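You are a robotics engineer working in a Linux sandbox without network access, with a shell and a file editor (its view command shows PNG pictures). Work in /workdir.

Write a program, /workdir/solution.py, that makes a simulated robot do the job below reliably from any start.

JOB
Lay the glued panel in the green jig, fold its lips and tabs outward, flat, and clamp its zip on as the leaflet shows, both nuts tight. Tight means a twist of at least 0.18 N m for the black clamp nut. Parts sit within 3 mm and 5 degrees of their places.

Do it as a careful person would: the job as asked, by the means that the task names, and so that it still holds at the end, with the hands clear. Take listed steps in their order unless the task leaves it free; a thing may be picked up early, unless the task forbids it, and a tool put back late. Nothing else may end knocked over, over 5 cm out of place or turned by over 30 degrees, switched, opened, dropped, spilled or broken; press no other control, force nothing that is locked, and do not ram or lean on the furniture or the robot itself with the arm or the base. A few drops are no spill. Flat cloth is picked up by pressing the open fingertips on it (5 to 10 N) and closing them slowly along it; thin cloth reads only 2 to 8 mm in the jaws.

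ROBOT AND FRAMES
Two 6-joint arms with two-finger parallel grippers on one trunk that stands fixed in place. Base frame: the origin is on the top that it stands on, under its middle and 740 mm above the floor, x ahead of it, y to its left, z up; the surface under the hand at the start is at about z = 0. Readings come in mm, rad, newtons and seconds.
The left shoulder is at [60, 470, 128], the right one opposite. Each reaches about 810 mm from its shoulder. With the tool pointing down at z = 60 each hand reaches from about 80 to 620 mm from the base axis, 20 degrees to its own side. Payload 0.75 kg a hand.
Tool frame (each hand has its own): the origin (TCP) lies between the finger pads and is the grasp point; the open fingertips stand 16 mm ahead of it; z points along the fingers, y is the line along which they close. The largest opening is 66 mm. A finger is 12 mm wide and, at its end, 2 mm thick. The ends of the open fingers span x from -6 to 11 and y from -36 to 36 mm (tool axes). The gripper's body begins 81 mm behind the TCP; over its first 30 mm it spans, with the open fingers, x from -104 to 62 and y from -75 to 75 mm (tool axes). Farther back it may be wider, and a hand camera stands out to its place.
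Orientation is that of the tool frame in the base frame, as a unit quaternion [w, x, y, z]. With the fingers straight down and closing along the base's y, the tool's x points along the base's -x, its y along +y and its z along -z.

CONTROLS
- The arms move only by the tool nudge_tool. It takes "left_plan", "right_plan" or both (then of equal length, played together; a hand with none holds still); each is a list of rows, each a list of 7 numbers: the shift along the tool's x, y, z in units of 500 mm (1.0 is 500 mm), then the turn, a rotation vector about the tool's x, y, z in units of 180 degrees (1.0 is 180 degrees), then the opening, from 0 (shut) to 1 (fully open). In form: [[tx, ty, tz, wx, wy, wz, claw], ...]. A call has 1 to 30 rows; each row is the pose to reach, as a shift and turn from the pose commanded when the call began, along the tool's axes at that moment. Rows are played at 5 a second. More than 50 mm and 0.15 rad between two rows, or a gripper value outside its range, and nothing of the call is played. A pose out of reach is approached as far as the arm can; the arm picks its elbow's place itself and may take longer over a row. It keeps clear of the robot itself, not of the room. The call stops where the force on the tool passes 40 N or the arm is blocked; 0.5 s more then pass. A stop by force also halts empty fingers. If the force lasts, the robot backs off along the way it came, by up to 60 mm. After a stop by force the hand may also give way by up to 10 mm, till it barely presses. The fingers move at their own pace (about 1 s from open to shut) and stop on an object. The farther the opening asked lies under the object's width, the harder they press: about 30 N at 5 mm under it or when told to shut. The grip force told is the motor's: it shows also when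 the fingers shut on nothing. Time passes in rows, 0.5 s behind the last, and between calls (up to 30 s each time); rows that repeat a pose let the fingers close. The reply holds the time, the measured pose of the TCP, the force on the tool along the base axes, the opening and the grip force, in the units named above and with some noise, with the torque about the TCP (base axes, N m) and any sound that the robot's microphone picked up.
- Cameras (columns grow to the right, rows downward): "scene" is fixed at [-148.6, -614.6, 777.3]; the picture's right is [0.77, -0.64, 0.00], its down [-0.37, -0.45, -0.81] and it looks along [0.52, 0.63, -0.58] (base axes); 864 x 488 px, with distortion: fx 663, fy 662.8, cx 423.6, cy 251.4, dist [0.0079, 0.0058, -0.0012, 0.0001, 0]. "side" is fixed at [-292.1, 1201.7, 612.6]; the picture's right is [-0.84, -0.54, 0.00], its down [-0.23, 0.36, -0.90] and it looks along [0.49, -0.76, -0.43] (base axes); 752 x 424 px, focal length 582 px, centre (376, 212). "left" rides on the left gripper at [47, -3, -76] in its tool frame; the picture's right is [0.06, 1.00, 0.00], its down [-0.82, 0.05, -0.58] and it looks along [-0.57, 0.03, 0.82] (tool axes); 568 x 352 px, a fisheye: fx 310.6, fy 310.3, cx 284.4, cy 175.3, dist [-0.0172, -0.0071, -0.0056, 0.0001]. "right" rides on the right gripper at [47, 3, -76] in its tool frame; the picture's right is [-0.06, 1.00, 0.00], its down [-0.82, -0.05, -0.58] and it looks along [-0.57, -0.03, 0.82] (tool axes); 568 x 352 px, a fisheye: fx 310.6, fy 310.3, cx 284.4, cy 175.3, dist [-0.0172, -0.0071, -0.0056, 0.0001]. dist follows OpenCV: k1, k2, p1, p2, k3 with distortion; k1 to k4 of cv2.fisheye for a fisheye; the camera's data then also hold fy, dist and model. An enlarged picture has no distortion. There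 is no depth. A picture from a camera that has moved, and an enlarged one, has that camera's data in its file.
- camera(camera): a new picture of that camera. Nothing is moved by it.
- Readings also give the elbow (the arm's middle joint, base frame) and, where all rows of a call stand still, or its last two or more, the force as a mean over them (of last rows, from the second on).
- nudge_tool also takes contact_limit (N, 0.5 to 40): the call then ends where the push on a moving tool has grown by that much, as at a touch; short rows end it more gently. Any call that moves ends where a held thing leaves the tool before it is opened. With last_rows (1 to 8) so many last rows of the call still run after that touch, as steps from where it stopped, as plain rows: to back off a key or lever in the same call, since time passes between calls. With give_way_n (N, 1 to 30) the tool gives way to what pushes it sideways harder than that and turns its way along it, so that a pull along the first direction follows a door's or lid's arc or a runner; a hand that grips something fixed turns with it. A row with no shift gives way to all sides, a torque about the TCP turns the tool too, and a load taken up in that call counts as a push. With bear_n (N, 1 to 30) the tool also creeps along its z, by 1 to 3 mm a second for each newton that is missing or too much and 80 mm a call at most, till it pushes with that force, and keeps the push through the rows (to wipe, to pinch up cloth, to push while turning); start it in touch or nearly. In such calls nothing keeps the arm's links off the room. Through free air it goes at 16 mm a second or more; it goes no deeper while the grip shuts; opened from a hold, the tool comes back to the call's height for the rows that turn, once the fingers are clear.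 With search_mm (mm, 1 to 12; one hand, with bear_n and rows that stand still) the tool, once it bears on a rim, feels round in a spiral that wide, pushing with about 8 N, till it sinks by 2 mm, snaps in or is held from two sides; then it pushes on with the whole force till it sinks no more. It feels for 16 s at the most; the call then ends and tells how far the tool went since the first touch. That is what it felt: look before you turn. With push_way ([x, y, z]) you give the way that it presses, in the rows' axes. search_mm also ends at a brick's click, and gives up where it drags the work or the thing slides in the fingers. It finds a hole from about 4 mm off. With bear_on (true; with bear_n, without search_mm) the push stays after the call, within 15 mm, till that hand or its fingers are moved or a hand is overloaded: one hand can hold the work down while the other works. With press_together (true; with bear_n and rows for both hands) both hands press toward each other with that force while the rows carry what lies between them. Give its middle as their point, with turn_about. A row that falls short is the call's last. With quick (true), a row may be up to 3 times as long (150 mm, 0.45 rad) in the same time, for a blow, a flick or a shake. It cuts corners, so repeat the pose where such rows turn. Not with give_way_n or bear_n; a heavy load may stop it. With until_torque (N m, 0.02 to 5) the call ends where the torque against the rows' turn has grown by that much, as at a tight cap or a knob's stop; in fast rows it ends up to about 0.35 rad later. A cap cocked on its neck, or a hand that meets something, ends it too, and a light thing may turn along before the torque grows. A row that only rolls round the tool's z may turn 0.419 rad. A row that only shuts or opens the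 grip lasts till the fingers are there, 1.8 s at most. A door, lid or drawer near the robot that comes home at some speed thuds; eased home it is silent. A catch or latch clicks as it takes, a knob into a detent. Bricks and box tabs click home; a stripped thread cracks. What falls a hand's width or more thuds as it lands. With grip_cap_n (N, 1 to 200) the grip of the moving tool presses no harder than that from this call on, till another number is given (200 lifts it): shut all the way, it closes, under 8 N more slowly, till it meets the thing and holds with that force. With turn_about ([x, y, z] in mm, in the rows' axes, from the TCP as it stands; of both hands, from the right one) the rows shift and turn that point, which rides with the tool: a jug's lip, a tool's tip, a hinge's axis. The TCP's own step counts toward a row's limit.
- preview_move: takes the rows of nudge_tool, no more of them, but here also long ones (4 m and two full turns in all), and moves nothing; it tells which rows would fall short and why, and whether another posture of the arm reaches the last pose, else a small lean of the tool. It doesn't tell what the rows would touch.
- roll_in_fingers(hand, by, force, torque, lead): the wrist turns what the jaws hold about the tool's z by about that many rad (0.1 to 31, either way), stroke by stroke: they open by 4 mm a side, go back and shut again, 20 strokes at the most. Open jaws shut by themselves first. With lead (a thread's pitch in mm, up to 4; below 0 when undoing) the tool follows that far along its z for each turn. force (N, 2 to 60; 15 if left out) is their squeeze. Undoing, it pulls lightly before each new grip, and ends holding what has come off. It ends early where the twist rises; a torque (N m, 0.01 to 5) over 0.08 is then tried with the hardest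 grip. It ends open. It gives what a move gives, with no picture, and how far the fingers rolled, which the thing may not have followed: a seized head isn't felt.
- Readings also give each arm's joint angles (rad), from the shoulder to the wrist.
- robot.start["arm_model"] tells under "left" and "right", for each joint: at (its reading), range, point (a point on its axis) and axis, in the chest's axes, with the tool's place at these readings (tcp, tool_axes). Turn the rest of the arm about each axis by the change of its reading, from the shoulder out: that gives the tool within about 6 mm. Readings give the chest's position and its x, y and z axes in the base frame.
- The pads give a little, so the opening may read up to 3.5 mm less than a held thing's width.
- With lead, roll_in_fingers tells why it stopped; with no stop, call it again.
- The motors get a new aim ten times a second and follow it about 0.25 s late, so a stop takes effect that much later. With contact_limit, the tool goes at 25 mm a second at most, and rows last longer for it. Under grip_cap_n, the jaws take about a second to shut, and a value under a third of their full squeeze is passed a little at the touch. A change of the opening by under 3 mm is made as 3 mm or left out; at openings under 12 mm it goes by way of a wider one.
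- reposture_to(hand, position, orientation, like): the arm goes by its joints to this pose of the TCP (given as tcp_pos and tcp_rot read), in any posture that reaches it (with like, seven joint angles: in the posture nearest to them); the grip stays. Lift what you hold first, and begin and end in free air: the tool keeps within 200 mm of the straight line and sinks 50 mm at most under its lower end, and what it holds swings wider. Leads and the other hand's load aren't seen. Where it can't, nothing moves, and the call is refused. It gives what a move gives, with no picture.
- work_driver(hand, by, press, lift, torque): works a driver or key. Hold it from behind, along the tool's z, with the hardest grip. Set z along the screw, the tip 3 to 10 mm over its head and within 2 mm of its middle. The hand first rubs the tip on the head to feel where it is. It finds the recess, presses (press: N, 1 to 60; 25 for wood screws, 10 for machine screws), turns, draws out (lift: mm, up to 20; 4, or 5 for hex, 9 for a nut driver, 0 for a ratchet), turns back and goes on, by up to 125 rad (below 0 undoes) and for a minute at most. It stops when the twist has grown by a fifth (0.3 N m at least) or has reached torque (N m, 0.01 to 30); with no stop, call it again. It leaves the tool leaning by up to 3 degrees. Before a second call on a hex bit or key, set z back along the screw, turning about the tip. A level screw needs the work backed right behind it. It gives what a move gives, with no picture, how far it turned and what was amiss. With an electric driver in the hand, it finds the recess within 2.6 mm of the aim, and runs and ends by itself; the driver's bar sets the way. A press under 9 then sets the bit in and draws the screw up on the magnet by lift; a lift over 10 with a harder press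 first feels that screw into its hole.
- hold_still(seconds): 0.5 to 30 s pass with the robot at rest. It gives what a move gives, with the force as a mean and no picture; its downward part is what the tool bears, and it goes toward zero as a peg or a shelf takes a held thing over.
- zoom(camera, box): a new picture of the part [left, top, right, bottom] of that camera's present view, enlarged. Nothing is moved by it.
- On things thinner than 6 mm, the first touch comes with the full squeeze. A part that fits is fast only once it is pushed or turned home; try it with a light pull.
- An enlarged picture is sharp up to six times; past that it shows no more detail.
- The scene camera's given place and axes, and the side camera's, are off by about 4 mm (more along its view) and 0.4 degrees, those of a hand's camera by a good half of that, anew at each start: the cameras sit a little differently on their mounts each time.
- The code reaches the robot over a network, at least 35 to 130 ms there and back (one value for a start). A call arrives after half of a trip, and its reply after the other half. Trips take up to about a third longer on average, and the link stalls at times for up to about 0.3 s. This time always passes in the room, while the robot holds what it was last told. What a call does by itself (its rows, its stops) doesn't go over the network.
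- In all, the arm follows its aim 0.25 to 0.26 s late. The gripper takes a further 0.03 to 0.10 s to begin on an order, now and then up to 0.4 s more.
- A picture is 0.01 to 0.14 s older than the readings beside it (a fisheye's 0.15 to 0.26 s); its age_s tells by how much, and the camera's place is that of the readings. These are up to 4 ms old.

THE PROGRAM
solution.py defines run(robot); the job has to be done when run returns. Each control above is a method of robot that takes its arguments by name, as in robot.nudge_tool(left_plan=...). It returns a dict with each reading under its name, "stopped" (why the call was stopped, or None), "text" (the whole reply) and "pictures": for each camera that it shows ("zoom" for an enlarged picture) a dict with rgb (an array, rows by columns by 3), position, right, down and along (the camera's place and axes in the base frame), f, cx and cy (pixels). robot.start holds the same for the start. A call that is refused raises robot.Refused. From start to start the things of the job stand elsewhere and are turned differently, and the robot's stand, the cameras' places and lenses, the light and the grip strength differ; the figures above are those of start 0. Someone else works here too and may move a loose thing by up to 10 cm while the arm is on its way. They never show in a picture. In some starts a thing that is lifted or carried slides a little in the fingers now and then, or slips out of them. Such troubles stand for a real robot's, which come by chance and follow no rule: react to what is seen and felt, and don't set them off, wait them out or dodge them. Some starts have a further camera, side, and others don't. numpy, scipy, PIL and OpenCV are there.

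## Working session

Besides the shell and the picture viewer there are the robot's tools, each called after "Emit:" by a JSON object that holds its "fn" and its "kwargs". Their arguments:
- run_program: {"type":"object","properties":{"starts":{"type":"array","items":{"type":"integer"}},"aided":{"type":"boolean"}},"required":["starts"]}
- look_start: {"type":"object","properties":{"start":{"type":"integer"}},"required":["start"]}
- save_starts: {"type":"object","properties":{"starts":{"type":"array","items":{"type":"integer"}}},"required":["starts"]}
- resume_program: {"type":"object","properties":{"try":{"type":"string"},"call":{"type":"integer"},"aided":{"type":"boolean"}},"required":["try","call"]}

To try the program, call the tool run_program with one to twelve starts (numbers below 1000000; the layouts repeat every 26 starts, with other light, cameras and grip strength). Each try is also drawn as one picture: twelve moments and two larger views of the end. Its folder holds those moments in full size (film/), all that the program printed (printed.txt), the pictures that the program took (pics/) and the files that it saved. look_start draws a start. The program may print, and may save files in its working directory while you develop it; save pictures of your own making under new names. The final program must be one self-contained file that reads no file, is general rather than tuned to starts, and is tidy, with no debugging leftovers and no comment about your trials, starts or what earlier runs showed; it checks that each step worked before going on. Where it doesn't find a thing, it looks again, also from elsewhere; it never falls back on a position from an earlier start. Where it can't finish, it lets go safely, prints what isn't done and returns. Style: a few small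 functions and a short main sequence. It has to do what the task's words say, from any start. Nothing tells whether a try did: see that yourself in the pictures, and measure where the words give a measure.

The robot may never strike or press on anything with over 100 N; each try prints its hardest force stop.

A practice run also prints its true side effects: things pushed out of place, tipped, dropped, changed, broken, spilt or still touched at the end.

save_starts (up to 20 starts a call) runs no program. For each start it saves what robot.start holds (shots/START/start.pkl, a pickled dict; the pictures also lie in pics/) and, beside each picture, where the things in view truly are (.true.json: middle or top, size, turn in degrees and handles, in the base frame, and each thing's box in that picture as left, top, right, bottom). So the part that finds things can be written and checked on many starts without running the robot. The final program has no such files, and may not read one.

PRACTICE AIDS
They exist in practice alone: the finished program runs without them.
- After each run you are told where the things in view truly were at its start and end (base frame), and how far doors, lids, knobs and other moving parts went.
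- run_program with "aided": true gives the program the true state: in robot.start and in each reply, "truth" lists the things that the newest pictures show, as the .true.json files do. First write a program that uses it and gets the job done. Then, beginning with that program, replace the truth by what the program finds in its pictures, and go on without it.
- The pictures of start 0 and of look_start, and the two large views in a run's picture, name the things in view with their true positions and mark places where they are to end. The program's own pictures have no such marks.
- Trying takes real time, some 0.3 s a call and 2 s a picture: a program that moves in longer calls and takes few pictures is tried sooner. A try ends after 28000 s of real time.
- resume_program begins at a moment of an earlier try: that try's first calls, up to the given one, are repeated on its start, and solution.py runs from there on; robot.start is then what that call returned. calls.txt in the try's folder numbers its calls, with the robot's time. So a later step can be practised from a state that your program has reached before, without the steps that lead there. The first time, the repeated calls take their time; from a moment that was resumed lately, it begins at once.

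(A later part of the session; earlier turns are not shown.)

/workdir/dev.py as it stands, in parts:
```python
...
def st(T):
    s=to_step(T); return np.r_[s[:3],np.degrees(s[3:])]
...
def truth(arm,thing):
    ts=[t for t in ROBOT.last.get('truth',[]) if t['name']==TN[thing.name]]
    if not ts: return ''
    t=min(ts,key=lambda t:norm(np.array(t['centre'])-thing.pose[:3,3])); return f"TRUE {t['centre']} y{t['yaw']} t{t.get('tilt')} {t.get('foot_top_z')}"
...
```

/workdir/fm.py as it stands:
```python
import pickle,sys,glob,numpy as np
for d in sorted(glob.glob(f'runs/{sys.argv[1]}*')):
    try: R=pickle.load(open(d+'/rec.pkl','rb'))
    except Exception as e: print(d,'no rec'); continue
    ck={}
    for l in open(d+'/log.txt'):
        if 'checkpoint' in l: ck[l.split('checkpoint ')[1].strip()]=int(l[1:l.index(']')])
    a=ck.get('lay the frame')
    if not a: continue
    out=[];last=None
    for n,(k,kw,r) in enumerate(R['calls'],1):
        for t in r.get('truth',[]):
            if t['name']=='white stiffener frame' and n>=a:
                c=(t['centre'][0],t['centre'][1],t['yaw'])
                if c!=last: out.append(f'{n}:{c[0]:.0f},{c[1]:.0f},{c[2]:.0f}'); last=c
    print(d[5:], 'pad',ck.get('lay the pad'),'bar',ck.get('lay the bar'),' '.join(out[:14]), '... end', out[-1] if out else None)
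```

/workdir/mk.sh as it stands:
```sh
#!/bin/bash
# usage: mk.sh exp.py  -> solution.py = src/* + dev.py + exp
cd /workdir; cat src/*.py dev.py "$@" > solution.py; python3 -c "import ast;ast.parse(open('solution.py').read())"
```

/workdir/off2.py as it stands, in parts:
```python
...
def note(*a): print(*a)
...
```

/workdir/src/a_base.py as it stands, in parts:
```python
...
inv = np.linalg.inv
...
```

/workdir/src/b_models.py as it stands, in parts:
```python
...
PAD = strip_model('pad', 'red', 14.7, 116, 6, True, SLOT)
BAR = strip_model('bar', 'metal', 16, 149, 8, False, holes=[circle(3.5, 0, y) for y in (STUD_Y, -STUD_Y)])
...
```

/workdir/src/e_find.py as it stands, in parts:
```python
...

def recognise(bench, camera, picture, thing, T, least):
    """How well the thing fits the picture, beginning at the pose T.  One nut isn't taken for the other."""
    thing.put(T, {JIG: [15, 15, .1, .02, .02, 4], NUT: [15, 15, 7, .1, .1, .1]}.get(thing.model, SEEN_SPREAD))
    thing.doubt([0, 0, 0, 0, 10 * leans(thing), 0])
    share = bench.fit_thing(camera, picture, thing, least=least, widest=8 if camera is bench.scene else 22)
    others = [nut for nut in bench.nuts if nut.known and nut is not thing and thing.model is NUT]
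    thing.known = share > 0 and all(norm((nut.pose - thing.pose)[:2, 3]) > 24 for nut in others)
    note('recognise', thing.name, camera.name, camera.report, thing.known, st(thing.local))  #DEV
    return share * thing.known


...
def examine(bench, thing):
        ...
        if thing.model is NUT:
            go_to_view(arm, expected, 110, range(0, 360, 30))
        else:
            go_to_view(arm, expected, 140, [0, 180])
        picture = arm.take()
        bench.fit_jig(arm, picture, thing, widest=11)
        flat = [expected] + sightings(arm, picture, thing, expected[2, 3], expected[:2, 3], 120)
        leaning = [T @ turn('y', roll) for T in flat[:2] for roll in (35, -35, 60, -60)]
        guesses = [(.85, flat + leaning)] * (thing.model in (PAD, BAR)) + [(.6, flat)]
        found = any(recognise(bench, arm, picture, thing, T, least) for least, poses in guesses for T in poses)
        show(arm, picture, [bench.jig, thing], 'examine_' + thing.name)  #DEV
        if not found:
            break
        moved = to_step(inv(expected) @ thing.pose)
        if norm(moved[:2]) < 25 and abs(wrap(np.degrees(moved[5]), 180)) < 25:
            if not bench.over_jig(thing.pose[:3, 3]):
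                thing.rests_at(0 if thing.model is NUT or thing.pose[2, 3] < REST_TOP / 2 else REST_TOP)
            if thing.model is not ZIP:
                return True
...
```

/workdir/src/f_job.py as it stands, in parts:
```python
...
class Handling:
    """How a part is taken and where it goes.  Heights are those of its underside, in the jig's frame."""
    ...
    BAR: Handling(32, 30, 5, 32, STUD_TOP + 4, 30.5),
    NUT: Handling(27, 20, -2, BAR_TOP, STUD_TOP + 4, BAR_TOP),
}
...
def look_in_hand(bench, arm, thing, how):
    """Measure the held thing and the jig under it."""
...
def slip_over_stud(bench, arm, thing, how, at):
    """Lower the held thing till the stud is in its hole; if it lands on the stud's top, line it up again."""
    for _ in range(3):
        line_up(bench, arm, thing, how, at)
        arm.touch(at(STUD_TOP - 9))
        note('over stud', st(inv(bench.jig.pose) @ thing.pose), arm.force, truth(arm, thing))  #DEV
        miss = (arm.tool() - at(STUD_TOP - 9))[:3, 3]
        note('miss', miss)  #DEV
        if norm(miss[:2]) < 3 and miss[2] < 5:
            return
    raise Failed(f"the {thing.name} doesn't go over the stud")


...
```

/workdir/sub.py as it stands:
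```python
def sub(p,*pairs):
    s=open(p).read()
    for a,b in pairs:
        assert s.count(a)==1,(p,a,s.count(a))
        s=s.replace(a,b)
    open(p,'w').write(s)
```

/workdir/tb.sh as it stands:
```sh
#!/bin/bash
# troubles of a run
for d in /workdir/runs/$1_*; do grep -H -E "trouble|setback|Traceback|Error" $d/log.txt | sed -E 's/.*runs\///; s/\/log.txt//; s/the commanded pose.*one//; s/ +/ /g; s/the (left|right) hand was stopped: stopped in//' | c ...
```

```bash
cd /workdir && python3 - <<'E'
from sub import sub
sub('src/e_find.py',
("""def recognise(bench, camera, picture, thing, T, least):""","""def recognise(bench, camera, picture, thing, T, least, widest=22):"""),
("""least=least, widest=8 if camera is bench.scene else 22)""","""least=least, widest=8 if camera is bench.scene else widest)"""),
("""        guesses = [(.85, flat + leaning)] * (thing.model in (PAD, BAR)) + [(.6, flat)]
        found = any(recognise(bench, arm, picture, thing, T, least) for least, poses in guesses for T in poses)
""","""        guesses = [(expected, .9, 6)] + [(T, .85) for T in flat + leaning if thing.model in (PAD, BAR)] + [(T, .6) for T in flat]
        found = any(recognise(bench, arm, picture, thing, *guess) for guess in guesses)
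"""))
sub('src/f_job.py',
("""        note('over stud', st(inv(bench.jig.pose) @ thing.pose), arm.force, truth(arm, thing))  #DEV
""","""        note('over stud', st(inv(bench.jig.pose) @ thing.pose), arm.force, truth(arm, thing))  #DEV
        look_in_hand(bench, arm, thing, how)
"""),
("NUT: Handling(27, 20,","NUT: Handling(27, 30,"))
E
./mk.sh e3.py
```

```text
(no output)
```

Emit:
{"fn": "run_program", "kwargs": {"starts": [194,195,196,197,198,199,200,208,209,210,216,218], "aided": true}}

```text
start 194: the program ran to its end; ended at 740 s after 434 calls; force stops 0; side effects: none; picture: runs/074_start194/film.png
truly, at the start (base frame, mm): glued purse panel middle [262.0, 402.0, 15.0], turned -81.0 degrees; black zip middle [270.0, -143.0, 17.0], turned -25.0 degrees; white stiffener frame middle [241.0, -202.0, 15.0], turned -25.0 degrees; red press pad middle [431.0, 112.0, 17.0], turned -89.0 degrees; press bar middle [495.0, 114.0, 18.0], turned -89.0 degrees; black clamp nut middle [432.0, 309.0, 8.0], turned -48.0 degrees; black clamp nut middle [522.0, 421.0, 8.0], turned 77.0 degrees; letter e type middle [388.0, -467.0, 20.0], turned -90.0 degrees; letter r type middle [388.0, -511.0, 20.0], turned 90.0 degrees; letter t type middle [442.0, -489.0, 20.0], turned -90.0 degrees; letter m type middle [442.0, -533.0, 20.0], turned -90.0 degrees; type board middle [415.0, -555.0, 5.0], turned -90.0 degrees; slotted plate middle [370.0, -365.0, 17.0], turned 0.0 degrees; plate rest middle [370.0, -365.0, 7.0], turned -90.0 degrees; leaflet middle [609.0, -555.0, 133.0], turned -90.0 degrees; upper window lip middle [298.0, 407.0, 19.0], turned to 68.0 degrees (shut 0.0, open 110.0)
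truly, at the end (base frame, mm): glued purse panel middle [305.0, 114.0, 21.0], turned -90.0 degrees; black zip middle [336.0, 114.0, 25.0], turned -90.0 degrees; white stiffener frame middle [335.0, 115.0, 24.0], turned -90.0 degrees; red press pad middle [336.0, 114.0, 28.0], turned -90.0 degrees; press bar middle [335.0, 115.0, 36.0], turned -90.0 degrees; black clamp nut middle [335.0, -20.0, 47.0], turned -17.0 degrees; black clamp nut middle [336.0, 250.0, 47.0], turned 8.0 degrees; panel rest middle [262.0, 402.0, 7.0], turned -81.0 degrees; letter e type middle [388.0, -467.0, 20.0], turned -90.0 degrees; letter r type middle [388.0, -511.0, 20.0], turned 90.0 degrees; slotted plate middle [370.0, -365.0, 17.0], turned 0.0 degrees; plate rest middle [370.0, -365.0, 7.0], turned -90.0 degrees; letter t type middle [442.0, -489.0, 20.0], turned -90.0 degrees; letter m type middle [442.0, -533.0, 20.0], turned -90.0 degrees; type board middle [415.0, -555.0, 5.0], turned -90.0 degrees; leaflet middle [609.0, -555.0, 133.0], turned -90.0 degrees
truly, parts that move: upper window lip turns from 0 (shut) to 110 (open) degrees: 68 at the start, -0 to 68 on the way, -0 at the end; lower window lip turns from 0 (shut) to 110 (open) degrees: 68 at the start, -0 to 68 on the way, -0 at the end; second end tab turns from 0 (shut) to 110 (open) degrees: 68 at the start, -0 to 68 on the way, -0 at the end; first end tab turns from 0 (shut) to 110 (open) degrees: 68 at the start, -0 to 68 on the way, -0 at the end

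start 195: the program ran to its end; ended at 748 s after 429 calls; force stops 0; side effects: none; picture: runs/074_start195/film.png
truly, at the start (base frame, mm): glued purse panel middle [262.0, 396.0, 15.0], turned -81.0 degrees; black zip middle [360.0, -141.0, 17.0], turned -4.0 degrees; white stiffener frame middle [355.0, -207.0, 15.0], turned -4.0 degrees; red press pad middle [436.0, 108.0, 17.0], turned -91.0 degrees; press bar middle [500.0, 107.0, 18.0], turned -91.0 degrees; black clamp nut middle [382.0, 466.0, 8.0], turned -14.0 degrees; black clamp nut middle [451.0, 340.0, 8.0], turned 118.0 degrees; letter e type middle [388.0, -467.0, 20.0], turned -90.0 degrees; letter r type middle [388.0, -511.0, 20.0], turned 90.0 degrees; letter t type middle [442.0, -489.0, 20.0], turned -90.0 degrees; letter m type middle [442.0, -533.0, 20.0], turned -90.0 degrees; slotted plate middle [370.0, -365.0, 17.0], turned 0.0 degrees; type board middle [415.0, -555.0, 5.0], turned -90.0 degrees; plate rest middle [370.0, -365.0, 7.0], turned -90.0 degrees; leaflet middle [609.0, -555.0, 133.0], turned -90.0 degrees; upper window lip middle [299.0, 401.0, 19.0], turned to 68.0 degrees (shut 0.0, open 110.0)
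truly, at the end (base frame, mm): glued purse panel middle [305.0, 116.0, 21.0], turned -90.0 degrees; black zip middle [336.0, 115.0, 25.0], turned -90.0 degrees; white stiffener frame middle [336.0, 116.0, 24.0], turned -90.0 degrees; red press pad middle [336.0, 114.0, 28.0], turned -90.0 degrees; press bar middle [335.0, 114.0, 36.0], turned -90.0 degrees; black clamp nut middle [336.0, 250.0, 47.0], turned -79.0 degrees; black clamp nut middle [335.0, -20.0, 47.0], turned 85.0 degrees; letter e type middle [388.0, -467.0, 20.0], turned -90.0 degrees; panel rest middle [262.0, 396.0, 7.0], turned -81.0 degrees; letter r type middle [388.0, -511.0, 20.0], turned 90.0 degrees; slotted plate middle [370.0, -365.0, 17.0], turned 0.0 degrees; plate rest middle [370.0, -365.0, 7.0], turned -90.0 degrees; letter t type middle [442.0, -489.0, 20.0], turned -90.0 degrees; letter m type middle [442.0, -533.0, 20.0], turned -90.0 degrees; type board middle [415.0, -555.0, 5.0], turned -90.0 degrees; leaflet middle [609.0, -555.0, 133.0], turned -90.0 degrees
truly, parts that move: upper window lip turns from 0 (shut) to 110 (open) degrees: 68 at the start, -0 to 68 on the way, -0 at the end; lower window lip turns from 0 (shut) to 110 (open) degrees: 68 at the start, -0 to 68 on the way, -0 at the end; first end tab turns from 0 (shut) to 110 (open) degrees: 68 at the start, -0 to 68 on the way, -0 at the end; second end tab turns from 0 (shut) to 110 (open) degrees: 68 at the start, -0 to 68 on the way, -0 at the end

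start 196: the program ran to its end; ended at 903 s after 551 calls; force stops 0; side effects: none; picture: runs/074_start196/film.png
truly, at the start (base frame, mm): glued purse panel middle [236.0, 408.0, 15.0], turned -91.0 degrees; black zip middle [239.0, -131.0, 17.0], turned 7.0 degrees; white stiffener frame middle [247.0, -196.0, 15.0], turned 7.0 degrees; red press pad middle [430.0, 137.0, 17.0], turned -94.0 degrees; press bar middle [494.0, 132.0, 18.0], turned -94.0 degrees; black clamp nut middle [542.0, 424.0, 8.0], turned -76.0 degrees; black clamp nut middle [481.0, 444.0, 8.0], turned 104.0 degrees; letter e type middle [388.0, -467.0, 20.0], turned -90.0 degrees; letter r type middle [388.0, -511.0, 20.0], turned 90.0 degrees; letter t type middle [442.0, -489.0, 20.0], turned -90.0 degrees; letter m type middle [442.0, -533.0, 20.0], turned -90.0 degrees; slotted plate middle [370.0, -365.0, 17.0], turned 0.0 degrees; type board middle [415.0, -555.0, 5.0], turned -90.0 degrees; plate rest middle [370.0, -365.0, 7.0], turned -90.0 degrees; leaflet middle [609.0, -555.0, 133.0], turned -90.0 degrees; upper window lip middle [273.0, 407.0, 19.0], turned to 68.0 degrees (shut 0.0, open 110.0)
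truly, at the end (base frame, mm): glued purse panel middle [306.0, 114.0, 21.0], turned -90.0 degrees; black zip middle [336.0, 114.0, 25.0], turned -90.0 degrees; white stiffener frame middle [336.0, 113.0, 24.0], turned 90.0 degrees; red press pad middle [336.0, 114.0, 28.0], turned -90.0 degrees; press bar middle [336.0, 114.0, 36.0], turned -90.0 degrees; black clamp nut middle [335.0, -20.0, 47.0], turned 157.0 degrees; black clamp nut middle [335.0, 250.0, 47.0], turned -117.0 degrees; letter e type middle [388.0, -467.0, 20.0], turned -90.0 degrees; letter r type middle [388.0, -511.0, 20.0], turned 90.0 degrees; panel rest middle [236.0, 408.0, 7.0], turned -91.0 degrees; slotted plate middle [370.0, -365.0, 17.0], turned 0.0 degrees; plate rest middle [370.0, -365.0, 7.0], turned -90.0 degrees; letter t type middle [442.0, -489.0, 20.0], turned -90.0 degrees; letter m type middle [442.0, -533.0, 20.0], turned -90.0 degrees; type board middle [415.0, -555.0, 5.0], turned -90.0 degrees; leaflet middle [609.0, -555.0, 133.0], turned -90.0 degrees
truly, parts that move: upper window lip turns from 0 (shut) to 110 (open) degrees: 68 at the start, -0 to 68 on the way, -0 at the end; lower window lip turns from 0 (shut) to 110 (open) degrees: 68 at the start, -0 to 68 on the way, -0 at the end; first end tab turns from 0 (shut) to 110 (open) degrees: 68 at the start, -0 to 68 on the way, -0 at the end; second end tab turns from 0 (shut) to 110 (open) degrees: 68 at the start, -0 to 68 on the way, -0 at the end

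start 197: the program ran to its end; ended at 734 s after 411 calls; force stops 0; side effects: none; picture: runs/074_start197/film.png
truly, at the start (base frame, mm): glued purse panel middle [287.0, 427.0, 15.0], turned -84.0 degrees; black zip middle [263.0, -145.0, 17.0], turned 10.0 degrees; white stiffener frame middle [275.0, -210.0, 15.0], turned 10.0 degrees; red press pad middle [429.0, 95.0, 17.0], turned -88.0 degrees; press bar middle [493.0, 98.0, 18.0], turned -88.0 degrees; black clamp nut middle [403.0, 345.0, 8.0], turned -91.0 degrees; black clamp nut middle [568.0, 457.0, 8.0], turned 107.0 degrees; second end tab middle [327.0, 345.0, 18.0], turned to 68.0 degrees (shut 0.0, open 110.0); lower window lip middle [311.0, 429.0, 19.0], turned to 68.0 degrees (shut 0.0, open 110.0); upper window lip middle [324.0, 431.0, 19.0], turned to 68.0 degrees (shut 0.0, open 110.0); zip rest middle [269.0, -178.0, 7.0], turned -80.0 degrees; panel rest middle [287.0, 427.0, 7.0], turned -84.0 degrees; bar rest middle [461.0, 96.0, 7.0], turned -88.0 degrees; first end tab middle [309.0, 516.0, 18.0], turned to 68.0 degrees (shut 0.0, open 110.0); leaflet middle [645.0, 115.0, 133.0], turned -90.0 degrees; slotted plate middle [370.0, -365.0, 17.0], turned 0.0 degrees
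truly, at the end (base frame, mm): glued purse panel middle [305.0, 114.0, 21.0], turned -90.0 degrees; black zip middle [336.0, 114.0, 25.0], turned -90.0 degrees; white stiffener frame middle [335.0, 113.0, 24.0], turned 90.0 degrees; red press pad middle [336.0, 114.0, 28.0], turned -90.0 degrees; press bar middle [336.0, 114.0, 36.0], turned -90.0 degrees; black clamp nut middle [335.0, -20.0, 47.0], turned -162.0 degrees; black clamp nut middle [335.0, 250.0, 47.0], turned -50.0 degrees; panel rest middle [287.0, 427.0, 7.0], turned -84.0 degrees; letter e type middle [388.0, -467.0, 20.0], turned -90.0 degrees; letter r type middle [388.0, -511.0, 20.0], turned 90.0 degrees; slotted plate middle [370.0, -365.0, 17.0], turned 0.0 degrees; plate rest middle [370.0, -365.0, 7.0], turned -90.0 degrees; letter t type middle [442.0, -489.0, 20.0], turned -90.0 degrees; letter m type middle [442.0, -533.0, 20.0], turned -90.0 degrees; type board middle [415.0, -555.0, 5.0], turned -90.0 degrees; leaflet middle [609.0, -555.0, 133.0], turned -90.0 degrees
truly, parts that move: second end tab turns from 0 (shut) to 110 (open) degrees: 68 at the start, -0 to 68 on the way, -0 at the end; lower window lip turns from 0 (shut) to 110 (open) degrees: 68 at the start, -0 to 68 on the way, -0 at the end; upper window lip turns from 0 (shut) to 110 (open) degrees: 68 at the start, -0 to 68 on the way, -0 at the end; first end tab turns from 0 (shut) to 110 (open) degrees: 68 at the start, -0 to 68 on the way, -0 at the end

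start 198: the program ran to its end; ended at 788 s after 451 calls; force stops 0; side effects: none; picture: runs/074_start198/film.png
truly, at the start (base frame, mm): glued purse panel middle [328.0, 406.0, 15.0], turned -87.0 degrees; black zip middle [345.0, -126.0, 17.0], turned -16.0 degrees; white stiffener frame middle [326.0, -189.0, 15.0], turned -16.0 degrees; red press pad middle [426.0, 97.0, 17.0], turned -89.0 degrees; press bar middle [490.0, 98.0, 18.0], turned -89.0 degrees; black clamp nut middle [489.0, 318.0, 8.0], turned -174.0 degrees; black clamp nut middle [468.0, 396.0, 8.0], turned 141.0 degrees; zip rest middle [335.0, -157.0, 7.0], turned -106.0 degrees; lower window lip middle [352.0, 407.0, 19.0], turned to 68.0 degrees (shut 0.0, open 110.0); upper window lip middle [365.0, 408.0, 19.0], turned to 68.0 degrees (shut 0.0, open 110.0); bar rest middle [458.0, 98.0, 7.0], turned -89.0 degrees; panel rest middle [328.0, 406.0, 7.0], turned -87.0 degrees; first end tab middle [354.0, 494.0, 18.0], turned to 68.0 degrees (shut 0.0, open 110.0); leaflet middle [632.0, 79.0, 133.0], turned -89.0 degrees; slotted plate middle [370.0, -365.0, 17.0], turned 0.0 degrees; plate rest middle [370.0, -365.0, 7.0], turned -90.0 degrees
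truly, at the end (base frame, mm): glued purse panel middle [305.0, 114.0, 21.0], turned -90.0 degrees; black zip middle [335.0, 115.0, 25.0], turned -90.0 degrees; white stiffener frame middle [335.0, 115.0, 24.0], turned -89.0 degrees; red press pad middle [336.0, 114.0, 28.0], turned -90.0 degrees; press bar middle [336.0, 114.0, 36.0], turned -90.0 degrees; black clamp nut middle [336.0, -20.0, 47.0], turned 76.0 degrees; black clamp nut middle [335.0, 250.0, 47.0], turned -63.0 degrees; letter e type middle [388.0, -467.0, 20.0], turned -90.0 degrees; letter r type middle [388.0, -511.0, 20.0], turned 90.0 degrees; panel rest middle [328.0, 406.0, 7.0], turned -87.0 degrees; slotted plate middle [370.0, -365.0, 17.0], turned 0.0 degrees; plate rest middle [370.0, -365.0, 7.0], turned -90.0 degrees; letter t type middle [442.0, -489.0, 20.0], turned -90.0 degrees; letter m type middle [442.0, -533.0, 20.0], turned -90.0 degrees; type board middle [415.0, -555.0, 5.0], turned -90.0 degrees; leaflet middle [609.0, -555.0, 133.0], turned -90.0 degrees
truly, parts that move: lower window lip turns from 0 (shut) to 110 (open) degrees: 68 at the start, -0 to 68 on the way, -0 at the end; upper window lip turns from 0 (shut) to 110 (open) degrees: 68 at the start, -0 to 68 on the way, -0 at the end; first end tab turns from 0 (shut) to 110 (open) degrees: 68 at the start, -0 to 68 on the way, -0 at the end; second end tab turns from 0 (shut) to 110 (open) degrees: 68 at the start, -0 to 68 on the way, -0 at the end

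start 199: the program ran to its end; ended at 712 s after 406 calls; force stops 0; side effects: none; picture: runs/074_start199/film.png
truly, at the start (base frame, mm): glued purse panel middle [251.0, 453.0, 15.0], turned -88.0 degrees; black zip middle [413.0, -71.0, 17.0], turned -13.0 degrees; white stiffener frame middle [398.0, -136.0, 15.0], turned -13.0 degrees; red press pad middle [438.0, 165.0, 17.0], turned -90.0 degrees; press bar middle [502.0, 165.0, 18.0], turned -90.0 degrees; black clamp nut middle [430.0, 356.0, 8.0], turned -73.0 degrees; black clamp nut middle [382.0, 415.0, 8.0], turned -16.0 degrees; letter r type middle [388.0, -461.0, 20.0], turned 90.0 degrees; letter m type middle [442.0, -483.0, 20.0], turned -90.0 degrees; letter e type middle [388.0, -417.0, 20.0], turned -90.0 degrees; letter t type middle [442.0, -439.0, 20.0], turned -90.0 degrees; type board middle [415.0, -505.0, 5.0], turned -90.0 degrees; leaflet middle [609.0, -505.0, 133.0], turned -90.0 degrees; slotted plate middle [370.0, -315.0, 17.0], turned 0.0 degrees; plate rest middle [370.0, -315.0, 7.0], turned -90.0 degrees; lower window lip middle [275.0, 453.0, 19.0], turned to 68.0 degrees (shut 0.0, open 110.0)
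truly, at the end (base frame, mm): glued purse panel middle [304.0, 164.0, 21.0], turned -90.0 degrees; black zip middle [336.0, 165.0, 25.0], turned -90.0 degrees; white stiffener frame middle [335.0, 166.0, 24.0], turned -89.0 degrees; red press pad middle [335.0, 164.0, 28.0], turned -90.0 degrees; press bar middle [336.0, 164.0, 36.0], turned -90.0 degrees; black clamp nut middle [335.0, 300.0, 47.0], turned -118.0 degrees; black clamp nut middle [335.0, 30.0, 47.0], turned -125.0 degrees; panel rest middle [251.0, 453.0, 7.0], turned -88.0 degrees; letter r type middle [388.0, -461.0, 20.0], turned 90.0 degrees; letter e type middle [388.0, -417.0, 20.0], turned -90.0 degrees; type board middle [415.0, -505.0, 5.0], turned -90.0 degrees; letter m type middle [442.0, -483.0, 20.0], turned -90.0 degrees; letter t type middle [442.0, -439.0, 20.0], turned -90.0 degrees; slotted plate middle [370.0, -315.0, 17.0], turned 0.0 degrees; plate rest middle [370.0, -315.0, 7.0], turned -90.0 degrees; leaflet middle [609.0, -505.0, 133.0], turned -90.0 degrees
truly, parts that move: lower window lip turns from 0 (shut) to 110 (open) degrees: 68 at the start, -0 to 68 on the way, -0 at the end; upper window lip turns from 0 (shut) to 110 (open) degrees: 68 at the start, -0 to 68 on the way, -0 at the end; second end tab turns from 0 (shut) to 110 (open) degrees: 68 at the start, -0 to 68 on the way, -0 at the end; first end tab turns from 0 (shut) to 110 (open) degrees: 68 at the start, -0 to 68 on the way, -0 at the end

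start 200: the program ran to its end; ended at 759 s after 424 calls; force stops 0; side effects: none; picture: runs/074_start200/film.png
truly, at the start (base frame, mm): glued purse panel middle [343.0, 412.0, 15.0], turned -91.0 degrees; black zip middle [360.0, -105.0, 17.0], turned -3.0 degrees; white stiffener frame middle [357.0, -170.0, 15.0], turned -3.0 degrees; red press pad middle [433.0, 105.0, 17.0], turned -87.0 degrees; press bar middle [497.0, 109.0, 18.0], turned -87.0 degrees; black clamp nut middle [462.0, 460.0, 8.0], turned -143.0 degrees; black clamp nut middle [513.0, 479.0, 8.0], turned 178.0 degrees; letter e type middle [388.0, -467.0, 20.0], turned -90.0 degrees; letter r type middle [388.0, -511.0, 20.0], turned 90.0 degrees; letter t type middle [442.0, -489.0, 20.0], turned -90.0 degrees; letter m type middle [442.0, -533.0, 20.0], turned -90.0 degrees; slotted plate middle [370.0, -365.0, 17.0], turned 0.0 degrees; type board middle [415.0, -555.0, 5.0], turned -90.0 degrees; plate rest middle [370.0, -365.0, 7.0], turned -90.0 degrees; leaflet middle [609.0, -555.0, 133.0], turned -90.0 degrees; upper window lip middle [380.0, 412.0, 19.0], turned to 68.0 degrees (shut 0.0, open 110.0)
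truly, at the end (base frame, mm): glued purse panel middle [306.0, 116.0, 21.0], turned -90.0 degrees; black zip middle [336.0, 116.0, 25.0], turned -90.0 degrees; white stiffener frame middle [336.0, 116.0, 24.0], turned -90.0 degrees; red press pad middle [336.0, 114.0, 28.0], turned -90.0 degrees; press bar middle [335.0, 115.0, 36.0], turned -90.0 degrees; black clamp nut middle [336.0, -20.0, 47.0], turned 123.0 degrees; black clamp nut middle [336.0, 250.0, 47.0], turned 51.0 degrees; letter e type middle [388.0, -467.0, 20.0], turned -90.0 degrees; panel rest middle [343.0, 412.0, 7.0], turned -91.0 degrees; letter r type middle [388.0, -511.0, 20.0], turned 90.0 degrees; slotted plate middle [370.0, -365.0, 17.0], turned 0.0 degrees; plate rest middle [370.0, -365.0, 7.0], turned -90.0 degrees; letter t type middle [442.0, -489.0, 20.0], turned -90.0 degrees; letter m type middle [442.0, -533.0, 20.0], turned -90.0 degrees; type board middle [415.0, -555.0, 5.0], turned -90.0 degrees; leaflet middle [609.0, -555.0, 133.0], turned -90.0 degrees
truly, parts that move: upper window lip turns from 0 (shut) to 110 (open) degrees: 68 at the start, -0 to 68 on the way, -0 at the end; lower window lip turns from 0 (shut) to 110 (open) degrees: 68 at the start, -0 to 68 on the way, -0 at the end; second end tab turns from 0 (shut) to 110 (open) degrees: 68 at the start, -0 to 68 on the way, -0 at the end; first end tab turns from 0 (shut) to 110 (open) degrees: 68 at the start, -0 to 68 on the way, -0 at the end

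start 208: the program ran to its end; ended at 800 s after 451 calls; force stops 0; side effects: none; picture: runs/074_start208/film.png
truly, at the start (base frame, mm): glued purse panel middle [341.0, 488.0, 15.0], turned -89.0 degrees; black zip middle [383.0, -82.0, 17.0], turned -19.0 degrees; white stiffener frame middle [362.0, -144.0, 15.0], turned -19.0 degrees; red press pad middle [438.0, 169.0, 17.0], turned -92.0 degrees; press bar middle [502.0, 168.0, 18.0], turned -92.0 degrees; black clamp nut middle [187.0, 311.0, 8.0], turned 86.0 degrees; black clamp nut middle [575.0, 447.0, 8.0], turned 150.0 degrees; letter r type middle [388.0, -461.0, 20.0], turned 90.0 degrees; letter m type middle [442.0, -483.0, 20.0], turned -90.0 degrees; letter e type middle [388.0, -417.0, 20.0], turned -90.0 degrees; letter t type middle [442.0, -439.0, 20.0], turned -90.0 degrees; type board middle [415.0, -505.0, 5.0], turned -90.0 degrees; leaflet middle [609.0, -505.0, 133.0], turned -90.0 degrees; slotted plate middle [370.0, -315.0, 17.0], turned 0.0 degrees; plate rest middle [370.0, -315.0, 7.0], turned -90.0 degrees; lower window lip middle [365.0, 489.0, 19.0], turned to 68.0 degrees (shut 0.0, open 110.0)
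truly, at the end (base frame, mm): glued purse panel middle [305.0, 165.0, 21.0], turned -90.0 degrees; black zip middle [335.0, 165.0, 25.0], turned -90.0 degrees; white stiffener frame middle [335.0, 165.0, 24.0], turned -90.0 degrees; red press pad middle [335.0, 165.0, 28.0], turned -90.0 degrees; press bar middle [336.0, 164.0, 36.0], turned -90.0 degrees; black clamp nut middle [336.0, 30.0, 47.0], turned -2.0 degrees; black clamp nut middle [335.0, 300.0, 47.0], turned -38.0 degrees; panel rest middle [341.0, 488.0, 7.0], turned -89.0 degrees; letter r type middle [388.0, -461.0, 20.0], turned 90.0 degrees; letter e type middle [388.0, -417.0, 20.0], turned -90.0 degrees; type board middle [415.0, -505.0, 5.0], turned -90.0 degrees; letter m type middle [442.0, -483.0, 20.0], turned -90.0 degrees; letter t type middle [442.0, -439.0, 20.0], turned -90.0 degrees; slotted plate middle [370.0, -315.0, 17.0], turned 0.0 degrees; plate rest middle [370.0, -315.0, 7.0], turned -90.0 degrees; leaflet middle [609.0, -505.0, 133.0], turned -90.0 degrees
truly, parts that move: lower window lip turns from 0 (shut) to 110 (open) degrees: 68 at the start, -0 to 68 on the way, -0 at the end; upper window lip turns from 0 (shut) to 110 (open) degrees: 68 at the start, -0 to 68 on the way, -0 at the end; second end tab turns from 0 (shut) to 110 (open) degrees: 68 at the start, -0 to 68 on the way, -0 at the end; first end tab turns from 0 (shut) to 110 (open) degrees: 68 at the start, -0 to 68 on the way, -0 at the end

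start 209: the program ran to its end; ended at 818 s after 445 calls; force stops 0; side effects: none; picture: runs/074_start209/film.png
truly, at the start (base frame, mm): glued purse panel middle [335.0, 416.0, 15.0], turned -88.0 degrees; black zip middle [317.0, -147.0, 17.0], turned 34.0 degrees; white stiffener frame middle [354.0, -202.0, 15.0], turned 34.0 degrees; red press pad middle [439.0, 149.0, 17.0], turned -91.0 degrees; press bar middle [503.0, 148.0, 18.0], turned -91.0 degrees; black clamp nut middle [133.0, 341.0, 8.0], turned 90.0 degrees; black clamp nut middle [582.0, 374.0, 8.0], turned -56.0 degrees; zip rest middle [335.0, -174.0, 7.0], turned -56.0 degrees; second end tab middle [368.0, 331.0, 18.0], turned to 68.0 degrees (shut 0.0, open 110.0); lower window lip middle [359.0, 417.0, 19.0], turned to 68.0 degrees (shut 0.0, open 110.0); upper window lip middle [372.0, 417.0, 19.0], turned to 68.0 degrees (shut 0.0, open 110.0); panel rest middle [335.0, 416.0, 7.0], turned -88.0 degrees; bar rest middle [471.0, 148.0, 7.0], turned -91.0 degrees; first end tab middle [362.0, 503.0, 18.0], turned to 68.0 degrees (shut 0.0, open 110.0); leaflet middle [634.0, 115.0, 133.0], turned -90.0 degrees; slotted plate middle [370.0, -365.0, 17.0], turned 0.0 degrees
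truly, at the end (base frame, mm): glued purse panel middle [305.0, 115.0, 21.0], turned -90.0 degrees; black zip middle [335.0, 114.0, 25.0], turned -90.0 degrees; white stiffener frame middle [336.0, 116.0, 24.0], turned -90.0 degrees; red press pad middle [336.0, 114.0, 28.0], turned -90.0 degrees; press bar middle [336.0, 114.0, 36.0], turned -90.0 degrees; black clamp nut middle [336.0, -20.0, 47.0], turned 159.0 degrees; black clamp nut middle [335.0, 250.0, 47.0], turned 72.0 degrees; letter e type middle [388.0, -467.0, 20.0], turned -90.0 degrees; letter r type middle [388.0, -511.0, 20.0], turned 90.0 degrees; panel rest middle [335.0, 416.0, 7.0], turned -88.0 degrees; slotted plate middle [370.0, -365.0, 17.0], turned 0.0 degrees; plate rest middle [370.0, -365.0, 7.0], turned -90.0 degrees; letter t type middle [442.0, -489.0, 20.0], turned -90.0 degrees; letter m type middle [442.0, -533.0, 20.0], turned -90.0 degrees; type board middle [415.0, -555.0, 5.0], turned -90.0 degrees; leaflet middle [609.0, -555.0, 133.0], turned -90.0 degrees
truly, parts that move: second end tab turns from 0 (shut) to 110 (open) degrees: 68 at the start, -0 to 68 on the way, 0 at the end; lower window lip turns from 0 (shut) to 110 (open) degrees: 68 at the start, -0 to 68 on the way, -0 at the end; upper window lip turns from 0 (shut) to 110 (open) degrees: 68 at the start, -0 to 68 on the way, -0 at the end; first end tab turns from 0 (shut) to 110 (open) degrees: 68 at the start, -0 to 68 on the way, -0 at the end

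start 210: the program ran to its end; ended at 760 s after 422 calls; force stops 0; side effects: none; picture: runs/074_start210/film.png
truly, at the start (base frame, mm): glued purse panel middle [298.0, 412.0, 15.0], turned -76.0 degrees; black zip middle [300.0, -128.0, 17.0], turned -7.0 degrees; white stiffener frame middle [292.0, -194.0, 15.0], turned -7.0 degrees; red press pad middle [438.0, 115.0, 17.0], turned -90.0 degrees; press bar middle [502.0, 115.0, 18.0], turned -90.0 degrees; black clamp nut middle [482.0, 475.0, 8.0], turned 19.0 degrees; black clamp nut middle [471.0, 389.0, 8.0], turned 16.0 degrees; letter e type middle [388.0, -467.0, 20.0], turned -90.0 degrees; letter r type middle [388.0, -511.0, 20.0], turned 90.0 degrees; letter t type middle [442.0, -489.0, 20.0], turned -90.0 degrees; letter m type middle [442.0, -533.0, 20.0], turned -90.0 degrees; slotted plate middle [370.0, -365.0, 17.0], turned 0.0 degrees; type board middle [415.0, -555.0, 5.0], turned -90.0 degrees; plate rest middle [370.0, -365.0, 7.0], turned -90.0 degrees; leaflet middle [609.0, -555.0, 133.0], turned -90.0 degrees; lower window lip middle [321.0, 418.0, 19.0], turned to 68.0 degrees (shut 0.0, open 110.0)
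truly, at the end (base frame, mm): glued purse panel middle [305.0, 114.0, 21.0], turned -90.0 degrees; black zip middle [336.0, 114.0, 25.0], turned -90.0 degrees; white stiffener frame middle [335.0, 115.0, 24.0], turned -90.0 degrees; red press pad middle [336.0, 114.0, 28.0], turned -90.0 degrees; press bar middle [336.0, 114.0, 36.0], turned -90.0 degrees; black clamp nut middle [335.0, 250.0, 47.0], turned -65.0 degrees; black clamp nut middle [335.0, -20.0, 47.0], turned -122.0 degrees; panel rest middle [298.0, 412.0, 7.0], turned -76.0 degrees; letter e type middle [388.0, -467.0, 20.0], turned -90.0 degrees; letter r type middle [388.0, -511.0, 20.0], turned 90.0 degrees; slotted plate middle [370.0, -365.0, 17.0], turned 0.0 degrees; letter t type middle [442.0, -489.0, 20.0], turned -90.0 degrees; plate rest middle [370.0, -365.0, 7.0], turned -90.0 degrees; letter m type middle [442.0, -533.0, 20.0], turned -90.0 degrees; type board middle [415.0, -555.0, 5.0], turned -90.0 degrees; leaflet middle [609.0, -555.0, 133.0], turned -90.0 degrees
truly, parts that move: lower window lip turns from 0 (shut) to 110 (open) degrees: 68 at the start, -0 to 68 on the way, -0 at the end; upper window lip turns from 0 (shut) to 110 (open) degrees: 68 at the start, -0 to 68 on the way, -0 at the end; second end tab turns from 0 (shut) to 110 (open) degrees: 68 at the start, -0 to 68 on the way, -0 at the end; first end tab turns from 0 (shut) to 110 (open) degrees: 68 at the start, -0 to 68 on the way, -0 at the end

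start 216: the program ran to its end; ended at 772 s after 418 calls; force stops 0; side effects: none; picture: runs/074_start216/film.png
truly, at the start (base frame, mm): glued purse panel middle [287.0, 515.0, 15.0], turned -101.0 degrees; black zip middle [397.0, -34.0, 17.0], turned -19.0 degrees; white stiffener frame middle [375.0, -96.0, 15.0], turned -19.0 degrees; red press pad middle [438.0, 215.0, 17.0], turned -90.0 degrees; press bar middle [502.0, 215.0, 18.0], turned -90.0 degrees; black clamp nut middle [479.0, 526.0, 8.0], turned 110.0 degrees; black clamp nut middle [248.0, 236.0, 8.0], turned -157.0 degrees; letter m type middle [442.0, -433.0, 20.0], turned -90.0 degrees; letter r type middle [388.0, -411.0, 20.0], turned 90.0 degrees; type board middle [415.0, -455.0, 5.0], turned -90.0 degrees; letter t type middle [442.0, -389.0, 20.0], turned -90.0 degrees; letter e type middle [388.0, -367.0, 20.0], turned -90.0 degrees; leaflet middle [609.0, -455.0, 133.0], turned -90.0 degrees; upper window lip middle [324.0, 508.0, 19.0], turned to 68.0 degrees (shut 0.0, open 110.0); lower window lip middle [311.0, 511.0, 19.0], turned to 68.0 degrees (shut 0.0, open 110.0); panel rest middle [287.0, 515.0, 7.0], turned -101.0 degrees
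truly, at the end (base frame, mm): glued purse panel middle [305.0, 215.0, 21.0], turned -90.0 degrees; black zip middle [336.0, 215.0, 25.0], turned -90.0 degrees; white stiffener frame middle [335.0, 214.0, 24.0], turned -90.0 degrees; red press pad middle [336.0, 214.0, 28.0], turned -90.0 degrees; press bar middle [336.0, 215.0, 36.0], turned -90.0 degrees; black clamp nut middle [335.0, 350.0, 47.0], turned -41.0 degrees; black clamp nut middle [336.0, 80.0, 47.0], turned 177.0 degrees; panel rest middle [287.0, 515.0, 7.0], turned -101.0 degrees; letter r type middle [388.0, -411.0, 20.0], turned 90.0 degrees; letter e type middle [388.0, -367.0, 20.0], turned -90.0 degrees; type board middle [415.0, -455.0, 5.0], turned -90.0 degrees; letter m type middle [442.0, -433.0, 20.0], turned -90.0 degrees; letter t type middle [442.0, -389.0, 20.0], turned -90.0 degrees; slotted plate middle [370.0, -265.0, 17.0], turned 0.0 degrees; plate rest middle [370.0, -265.0, 7.0], turned -90.0 degrees; lower window lip middle [327.0, 215.0, 22.0], turned to -0.0 degrees (shut 0.0, open 110.0)
truly, parts that move: upper window lip turns from 0 (shut) to 110 (open) degrees: 68 at the start, -0 to 68 on the way, -0 at the end; lower window lip turns from 0 (shut) to 110 (open) degrees: 68 at the start, -0 to 68 on the way, -0 at the end; second end tab turns from 0 (shut) to 110 (open) degrees: 68 at the start, -0 to 68 on the way, -0 at the end; first end tab turns from 0 (shut) to 110 (open) degrees: 68 at the start, -0 to 68 on the way, -0 at the end

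start 218: the program ran to its end; ended at 786 s after 456 calls; force stops 0; side effects: none; picture: runs/074_start218/film.png
truly, at the start (base frame, mm): glued purse panel middle [299.0, 475.0, 15.0], turned -82.0 degrees; black zip middle [196.0, -60.0, 17.0], turned -9.0 degrees; white stiffener frame middle [185.0, -125.0, 15.0], turned -9.0 degrees; red press pad middle [376.0, 145.0, 17.0], turned -90.0 degrees; press bar middle [440.0, 145.0, 18.0], turned -90.0 degrees; black clamp nut middle [177.0, 357.0, 8.0], turned 15.0 degrees; black clamp nut middle [497.0, 444.0, 8.0], turned 108.0 degrees; letter m type middle [392.0, -483.0, 20.0], turned -90.0 degrees; letter t type middle [392.0, -439.0, 20.0], turned -90.0 degrees; letter r type middle [338.0, -461.0, 20.0], turned 90.0 degrees; leaflet middle [559.0, -505.0, 133.0], turned -90.0 degrees; letter e type middle [338.0, -417.0, 20.0], turned -90.0 degrees; type board middle [365.0, -505.0, 5.0], turned -90.0 degrees; slotted plate middle [320.0, -315.0, 17.0], turned 0.0 degrees; plate rest middle [320.0, -315.0, 7.0], turned -90.0 degrees; lower window lip middle [322.0, 479.0, 19.0], turned to 68.0 degrees (shut 0.0, open 110.0)
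truly, at the end (base frame, mm): glued purse panel middle [255.0, 164.0, 21.0], turned -90.0 degrees; black zip middle [285.0, 165.0, 25.0], turned -90.0 degrees; white stiffener frame middle [285.0, 165.0, 24.0], turned -90.0 degrees; red press pad middle [285.0, 165.0, 28.0], turned -90.0 degrees; press bar middle [285.0, 164.0, 36.0], turned -90.0 degrees; black clamp nut middle [285.0, 30.0, 47.0], turned -39.0 degrees; black clamp nut middle [286.0, 300.0, 47.0], turned -82.0 degrees; letter r type middle [338.0, -461.0, 20.0], turned 90.0 degrees; letter e type middle [338.0, -417.0, 20.0], turned -90.0 degrees; panel rest middle [299.0, 475.0, 7.0], turned -82.0 degrees; letter m type middle [392.0, -483.0, 20.0], turned -90.0 degrees; letter t type middle [392.0, -439.0, 20.0], turned -90.0 degrees; type board middle [365.0, -505.0, 5.0], turned -90.0 degrees; slotted plate middle [320.0, -315.0, 17.0], turned 0.0 degrees; plate rest middle [320.0, -315.0, 7.0], turned -90.0 degrees; leaflet middle [559.0, -505.0, 133.0], turned -90.0 degrees
truly, parts that move: lower window lip turns from 0 (shut) to 110 (open) degrees: 68 at the start, -0 to 68 on the way, -0 at the end; upper window lip turns from 0 (shut) to 110 (open) degrees: 68 at the start, -0 to 68 on the way, -0 at the end; second end tab turns from 0 (shut) to 110 (open) degrees: 68 at the start, -0 to 68 on the way, -0 at the end; first end tab turns from 0 (shut) to 110 (open) degrees: 68 at the start, -0 to 68 on the way, -0 at the end
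```

```bash
cd /workdir && cp -r src bak/src_074; ./tb.sh 074; python3 fm.py 074 | cut -c1-200; for d in runs/074_*; do grep -B3 -E '\] miss' $d/log.txt | grep -E 'over stud|miss' | paste - - | sed -E 's/ +/ /g; s/\[ /[/g' | sed -E 's/\[[0-9]+\] over stud \[[^ ]+ [^ ]+ ([^ ]+) .*\] \[.*\] TRUE \[.*\] y[^ ]+ (t[0-9]+) (\[[^]]*\])/z \1 \2 \3/' | awk -v d=$(basename $d) '{print d, $0}'; done
```

```text
074_start210:[330] trouble the nut is no longer where it was 40.9 TRUE [407.0, 385.0, 8.0] y17.0 t0 [0.0, 15.0]
074_start218:[43] trouble  row 6 (left hand): the held thing left the tool; 11.9 TRUE [296.0, 452.0, 15.0] y-81.0 t0 [14.0, 15.0]
074_start194 pad 227 bar 266 189:335,115,-90 ... end 189:335,115,-90
074_start195 pad 202 bar 248 165:336,116,-90 ... end 165:336,116,-90
074_start196 pad 278 bar 325 204:336,113,90 ... end 204:336,113,90
074_start197 pad 197 bar 241 161:335,113,90 ... end 161:335,113,90
074_start198 pad 234 bar 276 163:335,115,-90 214:335,115,-89 ... end 214:335,115,-89
074_start199 pad 203 bar 244 170:335,166,-90 198:335,166,-89 ... end 198:335,166,-89
074_start200 pad 191 bar 238 157:336,116,-90 ... end 157:336,116,-90
074_start208 pad 246 bar 289 208:335,165,-90 ... end 208:335,165,-90
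074_start209 pad 215 bar 271 178:335,116,-90 264:336,116,-90 ... end 264:336,116,-90
074_start210 pad 203 bar 241 159:335,115,-90 ... end 159:335,115,-90
074_start216 pad 208 bar 250 175:335,214,-90 ... end 175:335,214,-90
074_start218 pad 244 bar 290 214:285,165,-90 ... end 214:285,165,-90
074_start194 z 46.11 t0 [46.0, 56.0]	[256] miss [0.82 -0.17 1.28]
074_start194 z 45.57 t0 [46.0, 61.0]	[302] miss [1.79 -1.76 0.74]
074_start194 z 46.61 t1 [47.0, 62.0]	[383] miss [0.34 0.58 2.35]
074_start195 z 43.2 t2 [39.0, 57.0]	[239] miss [-0.52 0.89 -0.95]
074_start195 z 45.25 t0 [46.0, 61.0]	[284] miss [1.02 -0.34 0.87]
074_start195 z 45.55 t0 [46.0, 61.0]	[372] miss [0.6 -0.12 0.97]
074_start196 z 45.05 t1 [44.0, 55.0]	[315] miss [0.45 0.29 0.61]
074_start196 z 44.79 t0 [46.0, 61.0]	[366] miss [0.65 -0.21 1.04]
074_start196 z 46.06 t0 [46.0, 61.0]	[456] miss [0.12 0.69 1.51]
074_start197 z 45.02 t0 [45.0, 54.0]	[231] miss [-0.53 1.35 0.9 ]
074_start197 z 46.64 t0 [46.0, 61.0]	[281] miss [-0.04 -0.43 2.19]
074_start197 z 44.84 t0 [46.0, 61.0]	[354] miss [0.43 -0.79 0.8 ]
074_start198 z 43.63 t0 [43.0, 52.0]	[266] miss [0.43 0.3 -0.73]
074_start198 z 46.05 t0 [46.0, 61.0]	[320] miss [0.24 -0.18 1.75]
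074_start198 z 45.11 t0 [46.0, 61.0]	[397] miss [0.35 -0.38 1. ]
074_start199 z 44.73 t0 [45.0, 54.0]	[232] miss [0.55 0.1 0.43]
074_start199 z 45.52 t0 [46.0, 61.0]	[282] miss [0.68 -0.21 1.17]
074_start199 z 45.42 t0 [46.0, 61.0]	[356] miss [0.36 -0.19 1.3 ]
074_start200 z 44.22 t1 [44.0, 55.0]	[229] miss [0.15 0.26 0.11]
074_start200 z 45.22 t0 [46.0, 61.0]	[271] miss [0.87 -0.46 1.06]
074_start200 z 53.47 t5 [52.0, 71.0]	[351] miss [1.07 -3.24 9.13]
074_start200 z 45.35 t0 [46.0, 61.0]	[370] miss [0.69 -0.75 1.13]
074_start208 z 42.4 t0 [43.0, 52.0]	[279] miss [0.12 0.95 -1.5 ]
074_start208 z 46.84 t0 [46.0, 61.0]	[329] miss [-0.13 -0.57 2.44]
074_start208 z 45.37 t0 [46.0, 61.0]	[402] miss [0.4 -0.16 1.05]
074_start209 z 44.35 t0 [44.0, 54.0]	[261] miss [-0.14 1.22 0.2 ]
074_start209 z 47.14 t0 [46.0, 61.0]	[315] miss [-0.17 -0.51 2.73]
074_start209 z 45.09 t0 [46.0, 61.0]	[393] miss [0.15 0.45 0.78]
074_start210 z 43.18 t0 [43.0, 52.0]	[231] miss [0.36 0.74 -0.99]
074_start210 z 45.83 t0 [46.0, 61.0]	[281] miss [0.28 0.29 1.61]
074_start210 z 45.07 t0 [46.0, 61.0]	[370] miss [0.48 -0.32 1.01]
074_start216 z 44.37 t0 [45.0, 53.0]	[240] miss [-0.37 0.27 0.09]
074_start216 z 45.74 t0 [46.0, 61.0]	[286] miss [0.52 -0.39 1.46]
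074_start216 z 45.61 t0 [46.0, 61.0]	[368] miss [0.04 -0.17 1.51]
074_start218 z 45. t0 [44.0, 54.0]	[281] miss [0.03 0.33 0.7 ]
074_start218 z 45.94 t0 [46.0, 61.0]	[331] miss [-0.31 -0.17 2.89]
074_start218 z 45.31 t0 [46.0, 61.0]	[407] miss [0.4 -0.51 0.8 ]
```

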